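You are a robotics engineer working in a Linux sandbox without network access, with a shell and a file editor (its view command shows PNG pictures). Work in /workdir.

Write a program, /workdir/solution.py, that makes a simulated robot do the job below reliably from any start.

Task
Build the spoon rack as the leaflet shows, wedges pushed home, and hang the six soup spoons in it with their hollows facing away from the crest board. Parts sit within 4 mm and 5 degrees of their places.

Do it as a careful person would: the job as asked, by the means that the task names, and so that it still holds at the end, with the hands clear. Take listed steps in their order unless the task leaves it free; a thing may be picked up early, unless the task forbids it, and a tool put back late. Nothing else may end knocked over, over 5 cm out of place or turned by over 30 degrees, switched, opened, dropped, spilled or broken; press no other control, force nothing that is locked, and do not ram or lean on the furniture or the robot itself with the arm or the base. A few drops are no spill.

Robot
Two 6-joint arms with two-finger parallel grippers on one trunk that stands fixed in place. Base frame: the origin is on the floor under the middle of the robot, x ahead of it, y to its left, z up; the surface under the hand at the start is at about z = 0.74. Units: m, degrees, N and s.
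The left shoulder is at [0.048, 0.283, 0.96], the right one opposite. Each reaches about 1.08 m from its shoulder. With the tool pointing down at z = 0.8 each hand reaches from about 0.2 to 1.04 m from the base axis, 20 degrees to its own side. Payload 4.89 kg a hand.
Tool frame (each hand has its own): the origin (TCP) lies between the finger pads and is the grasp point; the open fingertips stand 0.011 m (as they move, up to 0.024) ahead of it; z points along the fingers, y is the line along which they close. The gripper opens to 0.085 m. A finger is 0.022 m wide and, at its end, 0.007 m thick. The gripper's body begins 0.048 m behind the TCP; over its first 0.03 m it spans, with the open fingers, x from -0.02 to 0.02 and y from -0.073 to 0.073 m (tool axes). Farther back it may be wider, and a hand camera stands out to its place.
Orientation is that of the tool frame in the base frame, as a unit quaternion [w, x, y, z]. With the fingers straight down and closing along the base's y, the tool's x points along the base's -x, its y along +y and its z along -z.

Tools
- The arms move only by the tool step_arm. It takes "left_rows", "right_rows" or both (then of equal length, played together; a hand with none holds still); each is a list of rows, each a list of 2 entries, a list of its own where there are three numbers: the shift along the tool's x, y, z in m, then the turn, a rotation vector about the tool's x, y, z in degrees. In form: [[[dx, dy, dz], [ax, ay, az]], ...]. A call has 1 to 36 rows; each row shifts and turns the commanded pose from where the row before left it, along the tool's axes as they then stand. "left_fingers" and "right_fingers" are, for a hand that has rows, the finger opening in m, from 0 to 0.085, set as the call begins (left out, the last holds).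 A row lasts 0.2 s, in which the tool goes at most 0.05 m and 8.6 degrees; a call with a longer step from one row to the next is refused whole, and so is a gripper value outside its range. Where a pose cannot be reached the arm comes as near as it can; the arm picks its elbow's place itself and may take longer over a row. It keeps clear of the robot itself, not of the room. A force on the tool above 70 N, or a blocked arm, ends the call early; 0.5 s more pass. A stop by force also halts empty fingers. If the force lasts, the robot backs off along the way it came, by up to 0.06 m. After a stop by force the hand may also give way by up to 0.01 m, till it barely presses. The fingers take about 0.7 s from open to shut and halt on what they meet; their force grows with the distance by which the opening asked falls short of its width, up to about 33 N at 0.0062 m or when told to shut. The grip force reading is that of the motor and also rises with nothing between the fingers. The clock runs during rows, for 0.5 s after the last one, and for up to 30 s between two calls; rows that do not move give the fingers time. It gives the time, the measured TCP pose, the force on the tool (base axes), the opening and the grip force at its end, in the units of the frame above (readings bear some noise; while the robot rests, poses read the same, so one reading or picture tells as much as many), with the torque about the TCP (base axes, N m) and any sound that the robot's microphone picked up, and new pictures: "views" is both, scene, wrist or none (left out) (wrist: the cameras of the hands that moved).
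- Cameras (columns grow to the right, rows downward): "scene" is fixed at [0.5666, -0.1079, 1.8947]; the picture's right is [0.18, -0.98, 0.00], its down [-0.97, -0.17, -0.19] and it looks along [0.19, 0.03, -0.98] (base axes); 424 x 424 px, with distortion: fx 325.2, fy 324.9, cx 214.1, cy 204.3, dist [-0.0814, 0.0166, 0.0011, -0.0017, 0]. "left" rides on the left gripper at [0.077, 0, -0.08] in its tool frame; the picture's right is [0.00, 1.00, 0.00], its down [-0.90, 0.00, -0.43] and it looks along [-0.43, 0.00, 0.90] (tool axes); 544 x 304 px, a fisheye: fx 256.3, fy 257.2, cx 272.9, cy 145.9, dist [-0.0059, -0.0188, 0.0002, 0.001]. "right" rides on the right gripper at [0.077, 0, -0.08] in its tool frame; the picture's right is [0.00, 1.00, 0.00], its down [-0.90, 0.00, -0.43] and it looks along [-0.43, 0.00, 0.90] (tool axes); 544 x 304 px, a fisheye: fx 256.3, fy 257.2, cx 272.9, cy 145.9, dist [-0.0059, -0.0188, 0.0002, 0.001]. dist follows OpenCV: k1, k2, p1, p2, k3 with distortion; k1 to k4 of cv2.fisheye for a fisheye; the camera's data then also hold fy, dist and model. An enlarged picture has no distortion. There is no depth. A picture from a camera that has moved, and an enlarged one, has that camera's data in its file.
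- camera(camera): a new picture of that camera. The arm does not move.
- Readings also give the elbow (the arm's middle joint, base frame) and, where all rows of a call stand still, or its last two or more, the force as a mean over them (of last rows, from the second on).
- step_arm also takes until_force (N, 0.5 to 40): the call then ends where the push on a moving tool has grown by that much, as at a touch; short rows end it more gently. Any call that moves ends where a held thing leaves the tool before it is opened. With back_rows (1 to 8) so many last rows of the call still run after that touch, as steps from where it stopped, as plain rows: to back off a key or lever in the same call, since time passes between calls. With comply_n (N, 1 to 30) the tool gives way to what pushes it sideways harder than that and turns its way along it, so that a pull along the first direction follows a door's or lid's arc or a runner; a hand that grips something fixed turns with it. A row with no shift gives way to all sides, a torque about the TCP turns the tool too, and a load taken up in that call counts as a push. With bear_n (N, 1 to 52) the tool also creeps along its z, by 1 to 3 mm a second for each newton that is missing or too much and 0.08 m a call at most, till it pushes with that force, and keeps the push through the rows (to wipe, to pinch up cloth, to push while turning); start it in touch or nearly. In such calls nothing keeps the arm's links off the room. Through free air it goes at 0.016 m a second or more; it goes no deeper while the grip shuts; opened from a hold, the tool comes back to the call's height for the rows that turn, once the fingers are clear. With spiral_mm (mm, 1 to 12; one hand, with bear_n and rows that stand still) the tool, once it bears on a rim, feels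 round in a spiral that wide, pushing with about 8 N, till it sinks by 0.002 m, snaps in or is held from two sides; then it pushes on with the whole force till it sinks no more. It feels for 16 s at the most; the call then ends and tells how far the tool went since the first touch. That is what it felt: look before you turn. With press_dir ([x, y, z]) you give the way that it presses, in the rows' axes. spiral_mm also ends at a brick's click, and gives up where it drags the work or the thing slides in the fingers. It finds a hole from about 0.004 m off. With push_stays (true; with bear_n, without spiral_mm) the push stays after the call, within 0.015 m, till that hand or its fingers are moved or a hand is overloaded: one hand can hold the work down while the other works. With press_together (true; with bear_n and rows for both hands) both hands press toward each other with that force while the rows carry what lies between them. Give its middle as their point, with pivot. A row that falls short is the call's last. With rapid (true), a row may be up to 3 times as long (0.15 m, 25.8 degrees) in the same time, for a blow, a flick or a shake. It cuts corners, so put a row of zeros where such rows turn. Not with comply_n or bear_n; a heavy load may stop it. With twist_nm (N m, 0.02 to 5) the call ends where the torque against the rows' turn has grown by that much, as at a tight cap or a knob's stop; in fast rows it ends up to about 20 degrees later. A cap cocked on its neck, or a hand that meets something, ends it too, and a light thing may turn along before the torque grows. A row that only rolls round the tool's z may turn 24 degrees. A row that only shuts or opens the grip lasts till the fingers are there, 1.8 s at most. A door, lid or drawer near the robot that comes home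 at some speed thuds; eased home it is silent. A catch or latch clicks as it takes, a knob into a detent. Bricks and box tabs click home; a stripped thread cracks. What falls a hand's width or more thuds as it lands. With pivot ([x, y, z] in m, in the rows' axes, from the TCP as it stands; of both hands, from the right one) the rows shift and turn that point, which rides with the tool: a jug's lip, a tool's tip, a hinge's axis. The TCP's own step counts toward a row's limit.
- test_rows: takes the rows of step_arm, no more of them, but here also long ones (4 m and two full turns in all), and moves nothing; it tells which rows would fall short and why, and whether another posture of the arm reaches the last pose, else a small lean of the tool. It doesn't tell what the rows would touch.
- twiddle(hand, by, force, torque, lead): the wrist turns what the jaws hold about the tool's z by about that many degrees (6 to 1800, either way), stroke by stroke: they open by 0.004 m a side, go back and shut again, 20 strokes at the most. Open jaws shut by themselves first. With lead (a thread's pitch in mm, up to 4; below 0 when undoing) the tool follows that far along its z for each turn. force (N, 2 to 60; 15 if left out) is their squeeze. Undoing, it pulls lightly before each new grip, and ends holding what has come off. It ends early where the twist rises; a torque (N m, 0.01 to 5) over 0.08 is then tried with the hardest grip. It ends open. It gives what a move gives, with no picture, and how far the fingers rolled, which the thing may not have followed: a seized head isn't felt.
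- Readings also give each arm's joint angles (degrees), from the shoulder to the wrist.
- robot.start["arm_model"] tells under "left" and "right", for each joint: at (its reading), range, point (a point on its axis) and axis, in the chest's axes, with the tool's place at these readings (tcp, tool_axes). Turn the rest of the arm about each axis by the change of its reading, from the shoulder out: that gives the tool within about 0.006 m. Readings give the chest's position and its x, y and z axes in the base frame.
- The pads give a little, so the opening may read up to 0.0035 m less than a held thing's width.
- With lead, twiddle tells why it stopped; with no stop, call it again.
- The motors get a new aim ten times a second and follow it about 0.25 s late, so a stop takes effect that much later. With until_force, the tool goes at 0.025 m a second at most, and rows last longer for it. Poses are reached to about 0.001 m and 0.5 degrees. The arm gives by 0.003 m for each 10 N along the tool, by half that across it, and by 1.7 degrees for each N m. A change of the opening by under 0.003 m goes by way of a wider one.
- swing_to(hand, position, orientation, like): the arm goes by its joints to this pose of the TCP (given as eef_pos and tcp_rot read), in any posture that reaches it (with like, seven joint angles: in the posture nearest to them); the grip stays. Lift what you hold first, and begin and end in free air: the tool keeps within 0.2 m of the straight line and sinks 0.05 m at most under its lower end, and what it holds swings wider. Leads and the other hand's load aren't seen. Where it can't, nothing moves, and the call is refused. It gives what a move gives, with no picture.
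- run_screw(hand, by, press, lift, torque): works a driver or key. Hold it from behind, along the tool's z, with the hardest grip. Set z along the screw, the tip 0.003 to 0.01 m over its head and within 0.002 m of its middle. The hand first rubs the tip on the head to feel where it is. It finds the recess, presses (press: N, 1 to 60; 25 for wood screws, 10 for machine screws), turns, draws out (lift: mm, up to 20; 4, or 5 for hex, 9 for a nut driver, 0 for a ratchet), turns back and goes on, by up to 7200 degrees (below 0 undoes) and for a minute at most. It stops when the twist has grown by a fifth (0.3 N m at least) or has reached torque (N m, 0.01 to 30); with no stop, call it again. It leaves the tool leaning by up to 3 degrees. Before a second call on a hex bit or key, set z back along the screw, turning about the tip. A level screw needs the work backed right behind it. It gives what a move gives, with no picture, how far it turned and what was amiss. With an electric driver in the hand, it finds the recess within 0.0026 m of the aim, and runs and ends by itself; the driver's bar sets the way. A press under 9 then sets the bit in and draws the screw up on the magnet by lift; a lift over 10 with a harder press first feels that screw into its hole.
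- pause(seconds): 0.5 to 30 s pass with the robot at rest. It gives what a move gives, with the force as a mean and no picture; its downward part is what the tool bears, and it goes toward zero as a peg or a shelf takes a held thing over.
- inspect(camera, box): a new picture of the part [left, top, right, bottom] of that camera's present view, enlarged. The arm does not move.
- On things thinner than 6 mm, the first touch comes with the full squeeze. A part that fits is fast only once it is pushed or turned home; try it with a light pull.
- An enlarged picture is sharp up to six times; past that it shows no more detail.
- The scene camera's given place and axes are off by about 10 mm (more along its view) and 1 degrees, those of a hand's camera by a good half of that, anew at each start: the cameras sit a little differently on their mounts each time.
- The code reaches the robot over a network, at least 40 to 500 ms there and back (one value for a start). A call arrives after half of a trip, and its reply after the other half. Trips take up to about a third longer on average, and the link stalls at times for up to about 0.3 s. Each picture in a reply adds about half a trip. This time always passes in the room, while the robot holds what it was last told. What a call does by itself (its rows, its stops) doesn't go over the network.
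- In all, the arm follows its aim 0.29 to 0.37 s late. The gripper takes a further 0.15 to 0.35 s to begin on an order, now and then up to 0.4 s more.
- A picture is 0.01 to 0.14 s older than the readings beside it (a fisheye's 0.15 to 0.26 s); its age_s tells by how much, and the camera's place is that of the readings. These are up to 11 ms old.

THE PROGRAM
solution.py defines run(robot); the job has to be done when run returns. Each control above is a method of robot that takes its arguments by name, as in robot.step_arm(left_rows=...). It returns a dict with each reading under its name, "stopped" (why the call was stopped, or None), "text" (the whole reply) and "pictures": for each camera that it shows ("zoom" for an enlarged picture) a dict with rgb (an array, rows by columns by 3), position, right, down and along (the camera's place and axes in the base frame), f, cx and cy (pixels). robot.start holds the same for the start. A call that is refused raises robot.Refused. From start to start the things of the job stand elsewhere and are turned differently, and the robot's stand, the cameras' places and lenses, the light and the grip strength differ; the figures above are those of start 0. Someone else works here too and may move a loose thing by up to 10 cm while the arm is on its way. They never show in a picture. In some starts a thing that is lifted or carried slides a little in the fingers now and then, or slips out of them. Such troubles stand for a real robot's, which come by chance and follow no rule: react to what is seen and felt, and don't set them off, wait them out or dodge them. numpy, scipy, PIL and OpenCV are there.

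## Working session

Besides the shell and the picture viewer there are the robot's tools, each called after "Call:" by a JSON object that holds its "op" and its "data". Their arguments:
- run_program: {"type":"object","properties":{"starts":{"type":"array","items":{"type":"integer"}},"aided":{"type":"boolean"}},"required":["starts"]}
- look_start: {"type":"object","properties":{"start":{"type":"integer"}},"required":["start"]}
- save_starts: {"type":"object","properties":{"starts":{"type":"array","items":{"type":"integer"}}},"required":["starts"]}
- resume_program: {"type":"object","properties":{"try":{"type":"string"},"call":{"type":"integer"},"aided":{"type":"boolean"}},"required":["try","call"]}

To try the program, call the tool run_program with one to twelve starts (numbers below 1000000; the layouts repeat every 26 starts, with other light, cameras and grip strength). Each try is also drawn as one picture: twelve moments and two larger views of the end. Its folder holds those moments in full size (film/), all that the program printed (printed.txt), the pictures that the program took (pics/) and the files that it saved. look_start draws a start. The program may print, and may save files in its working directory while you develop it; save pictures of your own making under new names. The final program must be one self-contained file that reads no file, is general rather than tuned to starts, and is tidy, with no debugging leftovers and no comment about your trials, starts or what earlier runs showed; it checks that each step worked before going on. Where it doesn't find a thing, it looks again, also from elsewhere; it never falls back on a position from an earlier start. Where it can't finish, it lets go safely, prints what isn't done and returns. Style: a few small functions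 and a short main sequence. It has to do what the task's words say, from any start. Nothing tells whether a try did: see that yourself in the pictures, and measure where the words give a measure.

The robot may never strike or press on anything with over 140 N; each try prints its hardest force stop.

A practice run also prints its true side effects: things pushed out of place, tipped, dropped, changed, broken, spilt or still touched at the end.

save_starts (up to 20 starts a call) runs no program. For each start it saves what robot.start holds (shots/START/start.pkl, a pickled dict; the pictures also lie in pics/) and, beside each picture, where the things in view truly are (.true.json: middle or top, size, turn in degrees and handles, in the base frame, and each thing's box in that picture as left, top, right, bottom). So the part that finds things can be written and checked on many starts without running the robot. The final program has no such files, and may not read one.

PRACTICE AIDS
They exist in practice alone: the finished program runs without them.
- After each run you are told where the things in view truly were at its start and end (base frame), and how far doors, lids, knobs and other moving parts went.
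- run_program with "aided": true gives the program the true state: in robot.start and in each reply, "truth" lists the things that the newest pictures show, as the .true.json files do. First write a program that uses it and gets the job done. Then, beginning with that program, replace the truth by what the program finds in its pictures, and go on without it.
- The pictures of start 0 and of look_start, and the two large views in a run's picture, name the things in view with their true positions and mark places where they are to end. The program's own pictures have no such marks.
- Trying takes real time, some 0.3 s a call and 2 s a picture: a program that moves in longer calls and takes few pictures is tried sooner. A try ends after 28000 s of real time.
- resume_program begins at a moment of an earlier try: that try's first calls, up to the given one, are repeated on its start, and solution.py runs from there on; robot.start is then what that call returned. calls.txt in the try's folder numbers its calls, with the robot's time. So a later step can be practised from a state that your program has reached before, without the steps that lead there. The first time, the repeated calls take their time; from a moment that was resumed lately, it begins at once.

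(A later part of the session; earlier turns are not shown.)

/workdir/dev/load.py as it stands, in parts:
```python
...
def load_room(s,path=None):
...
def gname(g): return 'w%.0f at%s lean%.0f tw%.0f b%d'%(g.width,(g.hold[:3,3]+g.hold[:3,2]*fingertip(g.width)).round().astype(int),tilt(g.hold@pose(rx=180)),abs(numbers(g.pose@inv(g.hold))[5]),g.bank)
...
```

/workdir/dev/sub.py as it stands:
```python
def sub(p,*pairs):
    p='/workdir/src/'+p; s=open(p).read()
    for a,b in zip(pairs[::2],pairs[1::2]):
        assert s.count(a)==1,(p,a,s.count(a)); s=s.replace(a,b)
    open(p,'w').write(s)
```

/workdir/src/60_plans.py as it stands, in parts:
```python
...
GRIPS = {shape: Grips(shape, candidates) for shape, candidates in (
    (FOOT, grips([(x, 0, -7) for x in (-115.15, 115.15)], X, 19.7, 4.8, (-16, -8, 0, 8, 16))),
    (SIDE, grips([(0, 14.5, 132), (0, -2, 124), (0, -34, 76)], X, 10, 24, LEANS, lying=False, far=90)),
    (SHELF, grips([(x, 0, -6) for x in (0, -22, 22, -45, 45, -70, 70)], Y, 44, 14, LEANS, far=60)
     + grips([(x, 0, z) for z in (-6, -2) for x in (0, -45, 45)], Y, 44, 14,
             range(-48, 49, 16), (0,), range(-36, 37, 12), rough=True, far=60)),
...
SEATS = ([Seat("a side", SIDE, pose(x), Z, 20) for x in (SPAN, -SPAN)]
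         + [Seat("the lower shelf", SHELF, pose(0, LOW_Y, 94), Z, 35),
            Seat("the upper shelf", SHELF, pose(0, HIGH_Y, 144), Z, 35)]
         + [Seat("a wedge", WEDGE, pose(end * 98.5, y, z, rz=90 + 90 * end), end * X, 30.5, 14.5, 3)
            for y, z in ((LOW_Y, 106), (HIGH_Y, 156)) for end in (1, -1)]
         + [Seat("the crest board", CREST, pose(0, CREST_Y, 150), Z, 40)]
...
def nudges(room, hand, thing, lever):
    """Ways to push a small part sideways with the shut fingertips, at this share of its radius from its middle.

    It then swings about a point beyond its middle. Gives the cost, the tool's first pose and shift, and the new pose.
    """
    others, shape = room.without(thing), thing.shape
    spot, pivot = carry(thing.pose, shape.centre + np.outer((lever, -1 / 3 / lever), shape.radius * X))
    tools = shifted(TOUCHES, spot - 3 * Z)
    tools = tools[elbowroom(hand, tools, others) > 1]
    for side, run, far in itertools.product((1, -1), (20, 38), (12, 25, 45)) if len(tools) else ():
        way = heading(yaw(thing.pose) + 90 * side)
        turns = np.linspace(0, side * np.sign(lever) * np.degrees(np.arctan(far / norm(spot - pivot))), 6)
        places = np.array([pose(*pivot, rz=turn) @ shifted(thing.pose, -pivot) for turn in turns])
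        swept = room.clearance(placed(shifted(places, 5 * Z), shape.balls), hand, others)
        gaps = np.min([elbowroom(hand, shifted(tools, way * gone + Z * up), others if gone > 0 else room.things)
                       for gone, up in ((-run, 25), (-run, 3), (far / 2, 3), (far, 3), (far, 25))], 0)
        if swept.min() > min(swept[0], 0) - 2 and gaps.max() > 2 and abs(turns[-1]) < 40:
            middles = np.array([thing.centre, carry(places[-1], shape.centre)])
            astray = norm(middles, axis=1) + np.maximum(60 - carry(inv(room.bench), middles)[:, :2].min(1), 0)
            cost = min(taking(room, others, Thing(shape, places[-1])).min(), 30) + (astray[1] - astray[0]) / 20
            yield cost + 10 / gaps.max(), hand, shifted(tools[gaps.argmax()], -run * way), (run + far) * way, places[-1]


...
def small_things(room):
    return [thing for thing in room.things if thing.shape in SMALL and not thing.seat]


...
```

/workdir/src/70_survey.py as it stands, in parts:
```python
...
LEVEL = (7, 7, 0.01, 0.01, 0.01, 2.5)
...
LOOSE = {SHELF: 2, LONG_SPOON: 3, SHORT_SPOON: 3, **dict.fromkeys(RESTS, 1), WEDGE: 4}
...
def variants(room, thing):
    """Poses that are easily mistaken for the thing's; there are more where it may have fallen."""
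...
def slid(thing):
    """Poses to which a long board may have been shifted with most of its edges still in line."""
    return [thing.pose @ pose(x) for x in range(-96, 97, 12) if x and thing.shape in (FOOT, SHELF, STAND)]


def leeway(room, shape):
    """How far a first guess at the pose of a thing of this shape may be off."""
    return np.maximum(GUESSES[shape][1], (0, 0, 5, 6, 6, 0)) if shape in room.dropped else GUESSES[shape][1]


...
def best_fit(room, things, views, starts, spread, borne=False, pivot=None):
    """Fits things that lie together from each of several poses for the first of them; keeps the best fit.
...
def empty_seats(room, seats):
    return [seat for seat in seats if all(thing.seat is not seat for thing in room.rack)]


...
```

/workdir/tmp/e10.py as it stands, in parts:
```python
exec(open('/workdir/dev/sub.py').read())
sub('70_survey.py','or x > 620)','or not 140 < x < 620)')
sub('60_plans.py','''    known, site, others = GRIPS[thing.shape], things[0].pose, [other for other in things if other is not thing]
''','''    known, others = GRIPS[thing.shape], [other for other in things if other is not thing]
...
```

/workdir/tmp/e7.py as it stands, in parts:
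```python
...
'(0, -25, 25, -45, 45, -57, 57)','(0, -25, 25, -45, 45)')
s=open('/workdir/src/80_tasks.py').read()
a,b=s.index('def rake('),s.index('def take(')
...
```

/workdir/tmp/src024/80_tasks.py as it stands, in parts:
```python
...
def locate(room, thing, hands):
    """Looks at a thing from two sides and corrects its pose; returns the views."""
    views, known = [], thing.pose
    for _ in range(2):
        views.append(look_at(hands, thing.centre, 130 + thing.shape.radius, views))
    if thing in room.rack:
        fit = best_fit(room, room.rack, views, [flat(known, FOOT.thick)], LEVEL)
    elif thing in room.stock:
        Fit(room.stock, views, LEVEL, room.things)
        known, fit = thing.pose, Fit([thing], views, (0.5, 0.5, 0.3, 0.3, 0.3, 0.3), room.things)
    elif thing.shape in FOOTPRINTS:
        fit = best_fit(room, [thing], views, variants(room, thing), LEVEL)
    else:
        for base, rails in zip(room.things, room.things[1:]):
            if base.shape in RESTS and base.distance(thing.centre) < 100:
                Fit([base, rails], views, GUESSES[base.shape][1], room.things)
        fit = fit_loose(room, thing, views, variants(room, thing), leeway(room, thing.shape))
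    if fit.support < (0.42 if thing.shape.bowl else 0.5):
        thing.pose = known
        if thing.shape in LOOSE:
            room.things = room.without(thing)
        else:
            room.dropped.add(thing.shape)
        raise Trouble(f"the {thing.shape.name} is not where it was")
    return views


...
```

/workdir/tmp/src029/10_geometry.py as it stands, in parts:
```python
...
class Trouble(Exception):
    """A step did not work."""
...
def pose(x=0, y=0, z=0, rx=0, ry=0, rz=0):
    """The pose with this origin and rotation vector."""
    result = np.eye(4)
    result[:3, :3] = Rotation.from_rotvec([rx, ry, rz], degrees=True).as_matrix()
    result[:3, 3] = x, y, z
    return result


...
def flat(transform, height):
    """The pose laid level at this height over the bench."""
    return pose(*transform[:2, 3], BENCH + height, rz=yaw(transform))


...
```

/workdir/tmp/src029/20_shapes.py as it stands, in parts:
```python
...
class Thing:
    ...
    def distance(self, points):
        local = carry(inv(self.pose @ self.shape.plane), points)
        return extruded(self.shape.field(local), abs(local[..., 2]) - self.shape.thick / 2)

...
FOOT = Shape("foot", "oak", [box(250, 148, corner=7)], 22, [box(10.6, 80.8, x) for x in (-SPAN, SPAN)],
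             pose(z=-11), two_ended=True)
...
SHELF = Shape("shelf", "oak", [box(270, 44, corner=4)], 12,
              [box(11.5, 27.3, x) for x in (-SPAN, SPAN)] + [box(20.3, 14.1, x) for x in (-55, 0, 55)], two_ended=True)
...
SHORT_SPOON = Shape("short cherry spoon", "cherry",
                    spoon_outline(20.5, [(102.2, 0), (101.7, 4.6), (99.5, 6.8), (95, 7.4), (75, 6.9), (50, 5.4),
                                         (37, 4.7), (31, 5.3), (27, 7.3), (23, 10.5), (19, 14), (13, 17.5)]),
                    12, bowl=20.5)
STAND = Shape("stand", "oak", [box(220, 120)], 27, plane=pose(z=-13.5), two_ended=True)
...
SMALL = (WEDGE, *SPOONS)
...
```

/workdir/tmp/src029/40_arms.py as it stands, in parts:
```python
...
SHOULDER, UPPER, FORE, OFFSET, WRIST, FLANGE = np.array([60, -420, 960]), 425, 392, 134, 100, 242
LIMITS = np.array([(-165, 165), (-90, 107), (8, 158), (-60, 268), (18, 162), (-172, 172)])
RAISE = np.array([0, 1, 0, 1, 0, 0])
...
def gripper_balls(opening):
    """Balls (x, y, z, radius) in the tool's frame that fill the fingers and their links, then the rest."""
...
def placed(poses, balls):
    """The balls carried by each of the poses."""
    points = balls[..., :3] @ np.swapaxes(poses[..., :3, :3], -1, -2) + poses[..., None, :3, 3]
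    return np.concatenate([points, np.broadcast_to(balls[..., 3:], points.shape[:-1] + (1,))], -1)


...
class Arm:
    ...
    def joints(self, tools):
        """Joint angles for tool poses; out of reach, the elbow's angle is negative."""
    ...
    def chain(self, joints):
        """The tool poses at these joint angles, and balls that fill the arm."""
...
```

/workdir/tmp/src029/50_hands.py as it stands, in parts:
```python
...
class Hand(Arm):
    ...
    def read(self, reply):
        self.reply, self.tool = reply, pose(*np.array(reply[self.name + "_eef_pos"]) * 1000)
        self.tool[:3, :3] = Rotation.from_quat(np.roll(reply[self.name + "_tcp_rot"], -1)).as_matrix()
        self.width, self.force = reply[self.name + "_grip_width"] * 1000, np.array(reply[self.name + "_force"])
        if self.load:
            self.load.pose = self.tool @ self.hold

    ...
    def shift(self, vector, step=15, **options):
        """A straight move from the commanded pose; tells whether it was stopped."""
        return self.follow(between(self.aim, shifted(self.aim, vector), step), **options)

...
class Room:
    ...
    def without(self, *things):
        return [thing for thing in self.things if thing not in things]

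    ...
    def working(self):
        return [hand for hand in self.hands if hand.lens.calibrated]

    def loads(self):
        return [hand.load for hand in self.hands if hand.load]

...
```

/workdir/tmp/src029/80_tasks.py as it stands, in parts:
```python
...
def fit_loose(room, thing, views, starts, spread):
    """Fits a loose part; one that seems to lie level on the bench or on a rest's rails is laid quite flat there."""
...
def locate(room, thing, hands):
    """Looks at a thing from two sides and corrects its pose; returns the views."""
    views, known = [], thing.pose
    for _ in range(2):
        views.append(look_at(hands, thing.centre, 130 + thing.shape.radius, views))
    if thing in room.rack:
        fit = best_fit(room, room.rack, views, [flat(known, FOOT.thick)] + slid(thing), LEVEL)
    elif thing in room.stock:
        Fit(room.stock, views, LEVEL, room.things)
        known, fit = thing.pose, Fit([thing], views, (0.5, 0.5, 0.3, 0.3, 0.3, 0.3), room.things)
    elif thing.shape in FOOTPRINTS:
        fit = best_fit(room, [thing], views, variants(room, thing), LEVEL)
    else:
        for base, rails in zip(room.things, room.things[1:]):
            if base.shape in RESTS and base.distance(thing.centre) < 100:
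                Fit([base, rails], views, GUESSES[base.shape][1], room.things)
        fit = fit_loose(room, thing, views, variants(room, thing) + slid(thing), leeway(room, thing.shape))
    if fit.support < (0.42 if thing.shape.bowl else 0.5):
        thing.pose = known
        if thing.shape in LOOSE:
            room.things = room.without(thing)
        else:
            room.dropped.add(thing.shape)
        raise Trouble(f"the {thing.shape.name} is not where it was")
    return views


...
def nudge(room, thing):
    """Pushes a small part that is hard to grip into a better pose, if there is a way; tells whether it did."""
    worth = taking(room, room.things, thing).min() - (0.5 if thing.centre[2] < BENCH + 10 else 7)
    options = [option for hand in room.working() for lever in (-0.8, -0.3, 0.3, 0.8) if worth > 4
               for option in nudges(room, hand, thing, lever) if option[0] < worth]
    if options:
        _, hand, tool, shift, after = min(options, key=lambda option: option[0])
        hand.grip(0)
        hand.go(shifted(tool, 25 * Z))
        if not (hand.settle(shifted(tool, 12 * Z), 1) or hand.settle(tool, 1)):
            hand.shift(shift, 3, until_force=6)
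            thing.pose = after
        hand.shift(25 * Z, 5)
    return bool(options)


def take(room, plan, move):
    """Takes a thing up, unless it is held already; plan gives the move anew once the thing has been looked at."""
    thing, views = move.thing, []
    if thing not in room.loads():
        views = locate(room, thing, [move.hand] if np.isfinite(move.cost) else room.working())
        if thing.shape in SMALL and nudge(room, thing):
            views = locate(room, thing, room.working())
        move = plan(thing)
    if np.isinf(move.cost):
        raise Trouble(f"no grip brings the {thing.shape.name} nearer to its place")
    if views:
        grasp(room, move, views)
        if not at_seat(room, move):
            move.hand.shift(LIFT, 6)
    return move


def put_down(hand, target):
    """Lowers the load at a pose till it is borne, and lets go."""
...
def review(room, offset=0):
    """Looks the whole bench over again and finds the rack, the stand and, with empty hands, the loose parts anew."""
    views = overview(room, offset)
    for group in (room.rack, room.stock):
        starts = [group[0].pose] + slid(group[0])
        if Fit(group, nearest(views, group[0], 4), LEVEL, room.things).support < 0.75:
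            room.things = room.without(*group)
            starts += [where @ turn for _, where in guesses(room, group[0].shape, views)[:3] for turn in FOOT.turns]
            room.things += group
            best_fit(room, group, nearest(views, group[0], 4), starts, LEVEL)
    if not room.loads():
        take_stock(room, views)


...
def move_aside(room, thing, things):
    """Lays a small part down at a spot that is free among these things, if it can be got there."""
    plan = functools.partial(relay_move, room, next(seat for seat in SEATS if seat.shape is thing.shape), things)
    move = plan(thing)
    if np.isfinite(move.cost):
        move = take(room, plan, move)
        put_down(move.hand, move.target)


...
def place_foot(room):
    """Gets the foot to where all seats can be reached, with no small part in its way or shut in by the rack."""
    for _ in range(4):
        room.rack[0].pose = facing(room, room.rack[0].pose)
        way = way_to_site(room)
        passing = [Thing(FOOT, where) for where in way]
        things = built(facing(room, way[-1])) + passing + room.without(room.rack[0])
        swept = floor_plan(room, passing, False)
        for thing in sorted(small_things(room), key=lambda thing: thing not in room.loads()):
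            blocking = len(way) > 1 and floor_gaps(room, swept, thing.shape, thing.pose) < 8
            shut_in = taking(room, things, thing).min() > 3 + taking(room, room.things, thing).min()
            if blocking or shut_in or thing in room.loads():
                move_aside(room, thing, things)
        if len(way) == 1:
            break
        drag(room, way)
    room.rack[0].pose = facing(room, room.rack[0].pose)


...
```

```bash
cd /workdir && export OMP_NUM_THREADS=1 OPENBLAS_NUM_THREADS=1 && cat > tmp/e11.py <<'E'
exec(open('/workdir/dev/sub.py').read())
sub('80_tasks.py','''        fit = fit_loose(room, thing, views, variants(room, thing) + slid(thing), leeway(room, thing.shape))
''','''        fit = fit_loose(room, thing, views, variants(room, thing), leeway(room, thing.shape))
        if thing.shape is SHELF:
            best_fit(room, [thing], views, [known] + [thing.pose @ pose(z=z) for z in (-12, 0, 12)], [1] * 6)
            fit = best_fit(room, [thing], views, slid(thing), (5, 0.5, 0.5, 0.3, 0.3, 0.3))
''','[flat(known, FOOT.thick)] + slid(thing), LEVEL)','[flat(start, FOOT.thick) for start in slid(thing)], LEVEL)',
'starts = [group[0].pose] + slid(group[0])','starts = slid(group[0])',
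'''    """Pushes a small part that is hard to grip into a better pose, if there is a way; tells whether it did."""''',
'''    """Pushes a small part that is hard to grip into a better pose, if there is a way; it must then be found anew."""''',
'''        _, hand, tool, shift, after = min''','''        _, hand, tool, shift = min''',
'''            hand.shift(shift, 3, until_force=6)
            thing.pose = after
        hand.shift(25 * Z, 5)
    return bool(options)
''','''            hand.shift(shift, 3, until_force=4)
        hand.shift(25 * Z, 5)
        room.things = room.without(thing)
        raise Trouble(f"the {thing.shape.name} had to be pushed clear")
''','''        if thing.shape in SMALL and nudge(room, thing):
            views = locate(room, thing, room.working())
''','''        if thing.shape in SMALL:
            nudge(room, thing)
''','''    """Looks the whole bench over again and finds the rack, the stand and, with empty hands, the loose parts anew."""
''','''    """Lays down a loose part that is held, looks the whole bench over again and finds all things anew."""
    for thing in room.loads():
        if thing.shape in LOOSE:
            move_aside(room, thing, room.things)
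''','''    """Lays a small part down at a spot that is free among these things, if it can be got there."""
    plan = functools.partial(relay_move, room, next(seat for seat in SEATS if seat.shape is thing.shape), things)
    move = plan(thing)
    if np.isfinite(move.cost):
        move = take(room, plan, move)
        put_down(move.hand, move.target)
''','''    """Lays a loose part down at a spot that is free among these things; if it cannot get there, where it lay."""
    seat = next(seat for seat in empty_seats(room, SEATS) if seat.shape is thing.shape)
    plan = functools.partial(relay_move, room, seat, things)
    move = plan(thing)
    if np.isfinite(move.cost):
        move = take(room, plan, move)
    for hand in room.hands:
        if hand.load is thing:
            put_down(hand, move.target if np.isfinite(move.cost) else thing.origin)
''','''        for thing in sorted(small_things(room), key=lambda thing: thing not in room.loads()):''','''        for thing in small_things(room):''',
'if blocking or shut_in or thing in room.loads():','if blocking or shut_in:')
sub('70_survey.py','''    return [thing.pose @ pose(x) for x in range(-96, 97, 12) if x and thing.shape in (FOOT, SHELF, STAND)]''','''    return [thing.pose @ pose(x) for x in range(-96, 97, 12)]''')
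sub('60_plans.py','''Gives the cost, the tool's first pose and shift, and the new pose.''','''Gives the cost, the hand, the tool's first pose and its shift.''',
'''(20, 38), (12, 25, 45))''','''(20, 38), (2, 14, 34))''','''np.arctan(far / norm(spot - pivot))''','''np.arctan((far + 11) / norm(spot - pivot))''',
''', (run + far) * way, places[-1]''',''', (run + far) * way''')
E
python tmp/e11.py; grep -h "out of reach," runs/021_start68/log.txt runs/024_start146/log.txt | cut -c1-250; grep -n " - grasp" runs/029_start157/log.txt | tail -1; cat > tmp/w11.py <<'E'
exec(open('/workdir/dev/load.py').read())
room=load_room(1,'runs/029_start157/room_review623.pkl'); h=room.hands[0]
t=[t for t in small_things(room)][0]; print(t.centre)
for g in GRIPS[SHORT_SPOON].each[:12]:
    T=t.pose@g.hold
    if norm(T[:3,3]-(186.5,770.7,820.6))<3:
        j=h.joints(T); tools,links=h.chain(j); B=placed(T,gripper_balls(25))
        D=spatial.distance.cdist(B[:,:3],links[:15,:3])-B[:,3:]-links[:15,3]
        print(gname(g),T[:3,3],j,'z',T[:3,2],'x',T[:3,0]); 
        for k in np.argsort(D.ravel())[:5]: a,b=np.unravel_index(k,D.shape); print('   ',gripper_balls(25)[a],b,D[a,b].round())
E
python tmp/w11.py
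```

```text
     l #574 t1338 n35   at [340.4 577.8 855.3] err [0. 0. 0.] 0.0 F [ 1.   0.7 -0.6] w24.7  ["left hand out of reach, approached as far as the arm can: row 26 (row 26: the arm would meet the robot's body; short by 0.015 m and 5.0 degrees)"] 
     l #508 t1242 n39   at [375.  591.2 836.9] err [0. 0. 0.] 0.0 F [0.5 0.6 0.5] w24.8  ["left hand out of reach, approached as far as the arm can: row 21 (row 21: the arm would meet the robot's body; short by 0.018 m and 7.0 degrees)"] 
1251: - grasp short cherry spoon left w25 at[35  0 -1] lean20 tw0 bank0 cam[ 1. -0.] cost 4.3 to seat #597 cpu211
[193.27 783.09 800.69]
w25 at[33  0 -3] lean10 tw0 b0 [188.51 772.35 820.2 ] [-88.62   5.49 152.91 176.57  93.31 -53.69] z [-0.05  0.31 -0.95] x [-0.82 -0.56 -0.14]
    [   0.    0. -195.   50.] 14 19.0
    [   0.    0. -195.   50.] 13 35.0
    [   0.    0. -150.   45.] 14 48.0
    [   0.    0. -195.   50.] 12 59.0
    [   0.    0. -150.   45.] 13 61.0
w25 at[33  0 -3] lean10 tw0 b0 [188.51 772.35 820.2 ] [-88.62   5.49 152.91 176.57  93.31 126.31] z [-0.05  0.31 -0.95] x [0.82 0.56 0.14]
    [   0.    0. -195.   50.] 14 19.0
    [   0.    0. -195.   50.] 13 35.0
    [   0.    0. -150.   45.] 14 48.0
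    [   0.    0. -195.   50.] 12 59.0
    [   0.    0. -150.   45.] 13 61.0
w25 at[35  0 -1] lean20 tw0 b0 [186.41 770.47 821.04] [-97.     6.85 159.06 189.14  81.89 -61.33] z [ 0.09  0.4  -0.91] x [-0.81 -0.49 -0.3 ]
    [   0.    0. -195.   50.] 14 22.0
    [   0.    0. -195.   50.] 13 41.0
    [   0.    0. -150.   45.] 14 53.0
    [   0.    0. -195.   50.] 12 66.0
    [   0.    0. -150.   45.] 13 70.0
w25 at[35  0 -1] lean20 tw0 b0 [186.41 770.47 821.04] [-97.     6.85 159.06 189.14  81.89 118.67] z [ 0.09  0.4  -0.91] x [0.81 0.49 0.3 ]
    [   0.    0. -195.   50.] 14 22.0
    [   0.    0. -195.   50.] 13 41.0
    [   0.    0. -150.   45.] 14 53.0
    [   0.    0. -195.   50.] 12 66.0
    [   0.    0. -150.   45.] 13 70.0
w25 at[36  0  0] lean30 tw0 b0 [184.83 769.27 821.09] [-107.17   12.78  164.76  202.6    68.58  -69.87] z [ 0.23  0.48 -0.84] x [-0.79 -0.42 -0.46]
    [   0.    0. -195.   50.] 14 25.0
    [   0.    0. -195.   50.] 13 46.0
    [   0.    0. -150.   45.] 14 58.0
    [   0.    0. -195.   50.] 12 73.0
    [   0.    0. -150.   45.] 13 79.0
w25 at[36  0  0] lean30 tw0 b0 [184.83 769.27 821.09] [-107.17   12.78  164.76  202.6    68.58  110.13] z [ 0.23  0.48 -0.84] x [0.79 0.42 0.46]
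    [   0.    0. -195.   50.] 14 25.0
    [   0.    0. -195.   50.] 13 46.0
    [   0.    0. -150.   45.] 14 58.0
    [   0.    0. -195.   50.] 12 73.0
    [   0.    0. -150.   45.] 13 79.0
```

```bash
cd /workdir && export OMP_NUM_THREADS=1 OPENBLAS_NUM_THREADS=1 && sed -i 's/(8, 158)/(8, 149)/' src/40_arms.py && sed -n '176,285p' runs/029_start159/log.txt | grep -E " - |fit side|n1[0-9] .*until|stopped" | cut -c1-165 | head -50; echo; sed -n '633,680p' runs/029_start160/log.txt | grep -E " - |fit crest|stopped|TRUE" | cut -c1-165 | head -16
```

```text
 - grasp side left w10 at[  0  17 119] lean10 tw0 bank0 cam[ 0. -1.] cost 0.0 to seat #117 cpu63
   fit side [37] sup 0.80 seen 196 [-0.3  0.5  0.6 -0.2 -0.3 -0.1] TRUE-belief [-0.2  0.1 -0.8] yaw -0.3 tilt 0/0 
 - insert  #124 cpu63
     l #125 t356 n15  {'until_force': 2.5} at [847.8  34.9 950.7] err [ 0.2 -0.4 -2.5] 0.4 F [-0.5  0.3 -1.6] w9.7   
 - peck 0 0 #125 cpu63
     l #133 t367 n10  {'until_force': 5} at [848.8  35.1 924.2] err [0.9 0.7 0.2] 0.2 F [-1.   0.1  0.6] w9.7 stopped in row 10 (left hand): the force on the tool ch
 - regrip  #134 cpu64
     l #138 t379 n26  {'until_force': 2.5} at [847.4  22.4 925.5] err [ 0.  -0.3  0.2] 0.3 F [ 0.5 -0.1 -0.1] w9.7 stopped in row 25 (left hand): the force on the to
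   fit side [39] sup 0.67 seen 142 [-0.   1.1 -0.  -0.   0.2 -0. ] TRUE-belief [ 0.1 -0.8  0. ] yaw -0.5 tilt 0/0 
 - peck 0 0 #144 cpu64
     l #152 t398 n10  {'until_force': 5} at [849.   35.6 915.9] err [ 1.3  0.4 -0.7] 0.4 F [ 0.1  1.1 -1.8] w10.0   
     l #153 t400 n9  {'until_force': 10} at [848.5  34.8 913.6] err [ 0.8 -0.4 -0.2] 0.5 F [0.1 0.  2.1] w10.0 stopped in row 7 (left hand): the force on the tool ch
 - peck 0.0 0.8 #154 cpu64
     l #158 t408 n10  {'until_force': 5} at [849.   36.8 917.3] err [1.7 0.6 0.6] 0.2 F [-0.7 -1.  -1.2] w10.0   
     l #159 t410 n10  {'until_force': 10} at [849.1  36.3 914. ] err [ 1.8  0.1 -0. ] 0.1 F [-0.2  0.   0.7] w10.0 stopped in row 6 (left hand): the force on the too
 - peck -0.0 -0.8 #160 cpu64
     l #168 t423 n10  {'until_force': 5} at [849.8  34.2 917. ] err [ 2.8  0.5 -0.1] 0.4 F [ 0.8  0.9 -1. ] w10.0   
     l #169 t425 n9  {'until_force': 10} at [849.1  34.8 913.8] err [2.1 1.1 0.2] 0.5 F [0.3 1.4 0. ] w10.0 stopped in row 6 (left hand): the force on the tool chang
 - regrip  #170 cpu64
     l #174 t436 n26  {'until_force': 2.5} at [850.6  22.3 933.9] err [ 2.8 -0.5  0.1] 0.2 F [-0.4  0.4  0.6] w10.0 stopped in row 21 (left hand): the force on the t
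   fit side [43] sup 0.70 seen 137 [-2.   1.3  0.  -0.  -1.  -0. ] TRUE-belief [-0.1 -2.8  0. ] yaw -0.3 tilt 0/1 
 - peck 2.5 0.0 #180 cpu64
     l #184 t451 n10  {'until_force': 5} at [852.9  34.  924.5] err [ 2.9 -0.4 -0.1] 0.1 F [-1.   1.2  0.5] w9.9 stopped in row 9 (left hand): the force on the tool 
 - peck -2.5 -0.0 #185 cpu64
     l #191 t461 n10  {'until_force': 5} at [849.6  35.9 922.6] err [3.5 0.1 0.2] 0.4 F [ 0.5  0.1 -1.9] w9.9 stopped in row 10 (left hand): the force on the tool ch
     l #192 t465 n12  {'until_force': 10} at [849.4  35.5 904.5] err [ 3.3 -0.3 -0.2] 0.2 F [ 1.  -0.3  0.8] w9.9 stopped in row 12 (left hand): the force on the too
 - verify side #195 cpu64
   fit side [46, 47] sup 0.70 seen 428 [-0.3  0.3  1.7  0.3 -0.3 -0.2] TRUE-belief [ 0.3 -0.6 -1.7] yaw -0.3 tilt 0/0 
   fit side [46, 47] sup 0.70 seen 428 [-0.2  0.3 -4.1  0.3 -0.3 -0.3] TRUE-belief [ 0.3 -0.6 -1.9] yaw -0.3 tilt 0/0 
   fit side [46, 47] sup 0.65 seen 427 [-0.4  0.4 -8.8  0.2 -0.3 -0.1] TRUE-belief [ 0.2 -0.7 -3.2] yaw -0.4 tilt 0/0 
   fit side [46, 47] sup 0.45 seen 433 [-0.6  0.6 -3.6  0.7  0.  -0. ] TRUE-belief [ -0.   -0.9 -14.4] yaw -0.5 tilt 0/1 

 - peck 6 0 #313 cpu95
   fit foot+ [95] sup 0.76 seen 285 [-0.1 -0.4 -0.   0.   0.   0. ] TRUE-belief [0.8 0.5 0. ] yaw 0.1 tilt 0/0 
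     l #318 t807 n20  {'until_force': 10} at [ 893.2    0.3 1000.4] err [0.3 1.1 0.2] 0.4 F [ 0.4  0.2 -0.4] w8.1 stopped in row 15 (left hand): the force on the too
 - verify crest board #321 cpu95
   fit foot+ [96, 97] sup 0.69 seen 1157 [-0.7  0.3 -0.   0.   0.  -0.1] TRUE-belief [ 0.5 -0.1  0. ] yaw 0.2 tilt 0/0 
   fit crest board [96, 97] sup 0.74 seen 314 [ 2.1 -1.2  4.1  0.5 -3.3  0.5] TRUE-belief [ 1.9 -3.9 10.9] yaw -0.3 tilt 0/3 
   fit crest board [96, 97] sup 0.76 seen 314 [ 1.9 -1.  -0.7  0.4 -4.2  0.6] TRUE-belief [ 1.7 -4.1  9.7] yaw -0.4 tilt 0/4 
   fit crest board [96, 97] sup 0.87 seen 326 [ 7.3  0.5  1.5 -0.1  0.1  0. ] TRUE-belief [0.4 1.3 1.5] yaw 0.2 tilt 0/0 
   fit crest board [96, 97] sup 0.86 seen 325 [ 7.   0.5 -4.2 -0.1 -0.1  0.1] TRUE-belief [0.4 1.1 1.1] yaw 0.1 tilt 0/0 
   fit foot+ [97, 98] sup 0.66 seen 1401 [ 0.1 -0.6 -0.   0.   0.  -0.2] TRUE-belief [ 1.1 -0.   0. ] yaw 0.4 tilt 0/0 
   fit crest board [97, 98] sup 0.70 seen 461 [ 4.2 -1.2  1.2  0.6  0.8  0. ] TRUE-belief [ 2.5 -1.5 13.8] yaw 0.4 tilt 0/1 
   fit crest board [97, 98] sup 0.89 seen 475 [ 5.5  1.2  7.9 -0.   0.1  0.2] TRUE-belief [ 0.2 -0.   1.1] yaw 0.2 tilt 0/0 
   fit crest board [97, 98] sup 0.90 seen 475 [ 5.5  1.2  1.9 -0.   0.1  0.2] TRUE-belief [ 0.2 -0.   1. ] yaw 0.2 tilt 0/0 
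   fit crest board [97, 98] sup 0.90 seen 475 [ 5.5  1.2 -4.  -0.   0.1  0.2] TRUE-belief [ 0.2 -0.   1. ] yaw 0.2 tilt 0/0 
   fit foot+ [98, 99] sup 0.70 seen 1690 [ 0.1 -0.  -0.   0.  -0.   0. ] TRUE-belief [1.1 0.1 0. ] yaw 0.4 tilt 0/0 
   fit crest board [98, 99] sup 0.60 seen 439 [ 4.9  5.5  1.5 -1.3  0.2  0. ] TRUE-belief [-4.1 -0.4 13.5] yaw 0.4 tilt 0/1 
```

```bash
cd /workdir && sed -n '478,600p' runs/029_start155/log.txt | grep -E "^==|!!| - |fit wedge|stopped" | cut -c1-165 | head -60
```

```text
   fit wedge [92] sup 0.79 seen 43 [-1.2  2.6 -0.3 -0.1 -0.  -0.2] TRUE-belief [1.4 0.9 0.3] yaw 0.1 tilt 0/0 
   fit wedge [90, 91, 92] sup 0.54 seen 148 [-1.3  0.3 -0.6  1.4 -0.1 -0.1] TRUE-belief [-0.5 -0.4  0.6] yaw -0.1 tilt 0/1 
   fit wedge [90, 91, 92] sup 0.56 seen 148 [ 0.4  0.2 -0.   0.  -0.   0.2] TRUE-belief [-0.8 -0.6  0. ] yaw -0.3 tilt 0/0 
 - insert  #280 cpu123
 - peck 0 0 #281 cpu123
   fit wedge [93] sup 0.70 seen 33 [-0.5 -1.  -0.3  1.2 -0.1 -1.7] TRUE-belief [-0.8 -1.2 -0.1] yaw -0.9 tilt 6/6 
     l #286 t728 n10  {'until_force': 3} at [836.1 131.3 890. ] err [-0.1  0.1 -0.8] 0.2 F [ 0.6  0.1 -0.8] w14.2 stopped in row 10 (left hand): the force on the too
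     l #287 t730 n7  {'until_force': 3} at [836.2 130.1 889.8] err [ 0.   0.2 -1. ] 0.2 F [-0.4 -0.2 -1.1] w14.2 stopped in row 4 (left hand): the force on the tool 
 - peck 0.0 1.4 #288 cpu123
   fit wedge [94] sup 0.67 seen 30 [-1.2 -0.6 -1.   0.8 -0.2 -1.1] TRUE-belief [-1.  -1.2  3.6] yaw -1.1 tilt 3/7 
     l #296 t744 n10  {'until_force': 3} at [834.3 129.3 889.8] err [-0.2 -0.2 -2.6] 0.2 F [ 0.7  0.7 -0.2] w14.2 stopped in row 10 (left hand): the force on the too
     l #297 t745 n7  {'until_force': 3} at [834.6 128.7 890.3] err [ 0.1  0.1 -2.1] 0.3 F [ 1.3  0.4 -0.9] w14.2 stopped in row 3 (left hand): the force on the tool 
 - peck -0.0 -1.4 #298 cpu124
   fit wedge [95] sup 0.63 seen 30 [-0.4 -0.5 -0.2  0.4 -0.1 -0.6] TRUE-belief [-0.4 -0.7  4.5] yaw -0.9 tilt 5/6 
     l #303 t757 n10  {'until_force': 3} at [835.  127.3 889.6] err [-0.3 -0.1 -2.9] 0.3 F [-0.2  1.9 -0.1] w14.2 stopped in row 10 (left hand): the force on the too
     l #304 t758 n7  {'until_force': 3} at [834.2 124.3 889.7] err [-1.1  0.1 -2.8] 0.2 F [0.4 0.3 0.1] w14.2 stopped in row 5 (left hand): the force on the tool cha
 - peck 0.0 2.8 #305 cpu124
   fit wedge [96] sup 0.73 seen 30 [-0.8 -0.4 -0.1  0.3 -0.8 -0.3] TRUE-belief [-1.6 -0.1  4.7] yaw -1.7 tilt 5/7 
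     l #309 t769 n10  {'until_force': 3} at [831.2 122.8 890.1] err [ 0.6 -0.1 -3.4] 0.1 F [-0.3 -0.1  0.8] w14.2 stopped in row 10 (left hand): the force on the too
     l #310 t770 n6  {'until_force': 3} at [831.2 122.  890.3] err [ 0.6  0.1 -3.2] 0.1 F [ 0.3  1.3 -0.2] w14.2 stopped in row 3 (left hand): the force on the tool 
 - peck -0.0 -2.8 #311 cpu124
   fit wedge [97] sup 0.55 seen 31 [ 0.1 -0.4 -0.   0.5  0.1 -0.7] TRUE-belief [-0.5  1.2  4.5] yaw -1.6 tilt 7/6 
     l #320 t785 n10  {'until_force': 3} at [835.9 121.8 890.3] err [ 0.1  0.  -4.1] 0.2 F [ 0.6  0.  -0.3] w14.2 stopped in row 10 (left hand): the force on the too
     l #321 t787 n7  {'until_force': 3} at [835.8 121.5 890.4] err [ 0.   0.2 -4. ] 0.2 F [-0.5  1.  -0.4] w14.2 stopped in row 3 (left hand): the force on the tool 
!! TROUBLE a wedge did not go in
== review  #323 cpu124
== build  #339 cpu132
== fill 5 a wedge #339 cpu132
 - put_down  #339 cpu133
     l #341 t841 n13  {'until_force': 3} at [644.  242.  768.8] err [ 1.4 -0.2 -0. ] 0.2 F [0.  1.  0.8] w14.2 stopped in row 13 (left hand): the force on the tool c
 - locate wedge [652.6 269.8 746. ] #343 cpu134
   fit wedge [105, 106] sup 0.94 seen 110 [-3.   3.1  0.1  0.5  0.1  0.2] TRUE-belief [ 1.3 -0.9 -0.1] yaw 0.1 tilt 0/1 
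   fit wedge [105, 106] sup 0.69 seen 109 [-3.2  0.2 -3.6  0.2  3.6  1.5] TRUE-belief [ 1.8 -0.9  0.2] yaw -3.2 tilt 0/90 
   fit wedge [105, 106] sup 0.68 seen 111 [ 3.4 -3.1  0.1 -0.6  0.3  7.3] TRUE-belief [ 1.4 -0.5 -0.1] yaw -7.0 tilt 0/1 
   fit wedge [105, 106] sup 0.57 seen 110 [3.  1.1 3.4 2.3 3.9 7.2] TRUE-belief [ 1.6 -0.9 -0.4] yaw -3.4 tilt 0/92 
   fit wedge [105, 106] sup 0.93 seen 110 [-0.  -0.1  0.  -0.   0.  -0. ] TRUE-belief [ 1.3 -0.8 -0. ] yaw 0.1 tilt 0/0 
 - grasp wedge left w13 at[-15   0   3] lean40 tw0 bank0 cam[-1.  0.] cost 0.8 to seat #347 cpu134
   fit wedge [107] sup 0.87 seen 37 [ 0.3 -3.   0.4  0.   0.1  0.3] TRUE-belief [-1.6 -0.2 -0.4] yaw -0.2 tilt 0/0 
   fit wedge [105, 106, 107] sup 0.82 seen 147 [ 0.1 -0.   0.1  0.3  0.1  0. ] TRUE-belief [ 1.3 -0.9 -0.1] yaw 0.1 tilt 0/0 
   fit wedge [105, 106, 107] sup 0.76 seen 148 [-0.   0.   0.  -0.   0.  -0.1] TRUE-belief [ 1.3 -0.9 -0. ] yaw 0.1 tilt 0/0 
!! TROUBLE the wedge slipped out of the left hand
== review  #357 cpu135
```

```bash
cd /workdir && awk 'length>120' src/*.py; wc src/*.py
```

```text
   112    468   3509 src/10_geometry.py
   176   1402  10368 src/20_shapes.py
   258   1762  14509 src/30_vision.py
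    87    852   5230 src/40_arms.py
   266   1759  14691 src/50_hands.py
    32    255   2006 src/55_views.py
   362   2939  21395 src/60_plans.py
   253   1751  13338 src/70_survey.py
   451   2627  20969 src/80_tasks.py
    13     32    406 src/90_main.py
  2010  13847 106421 total
```

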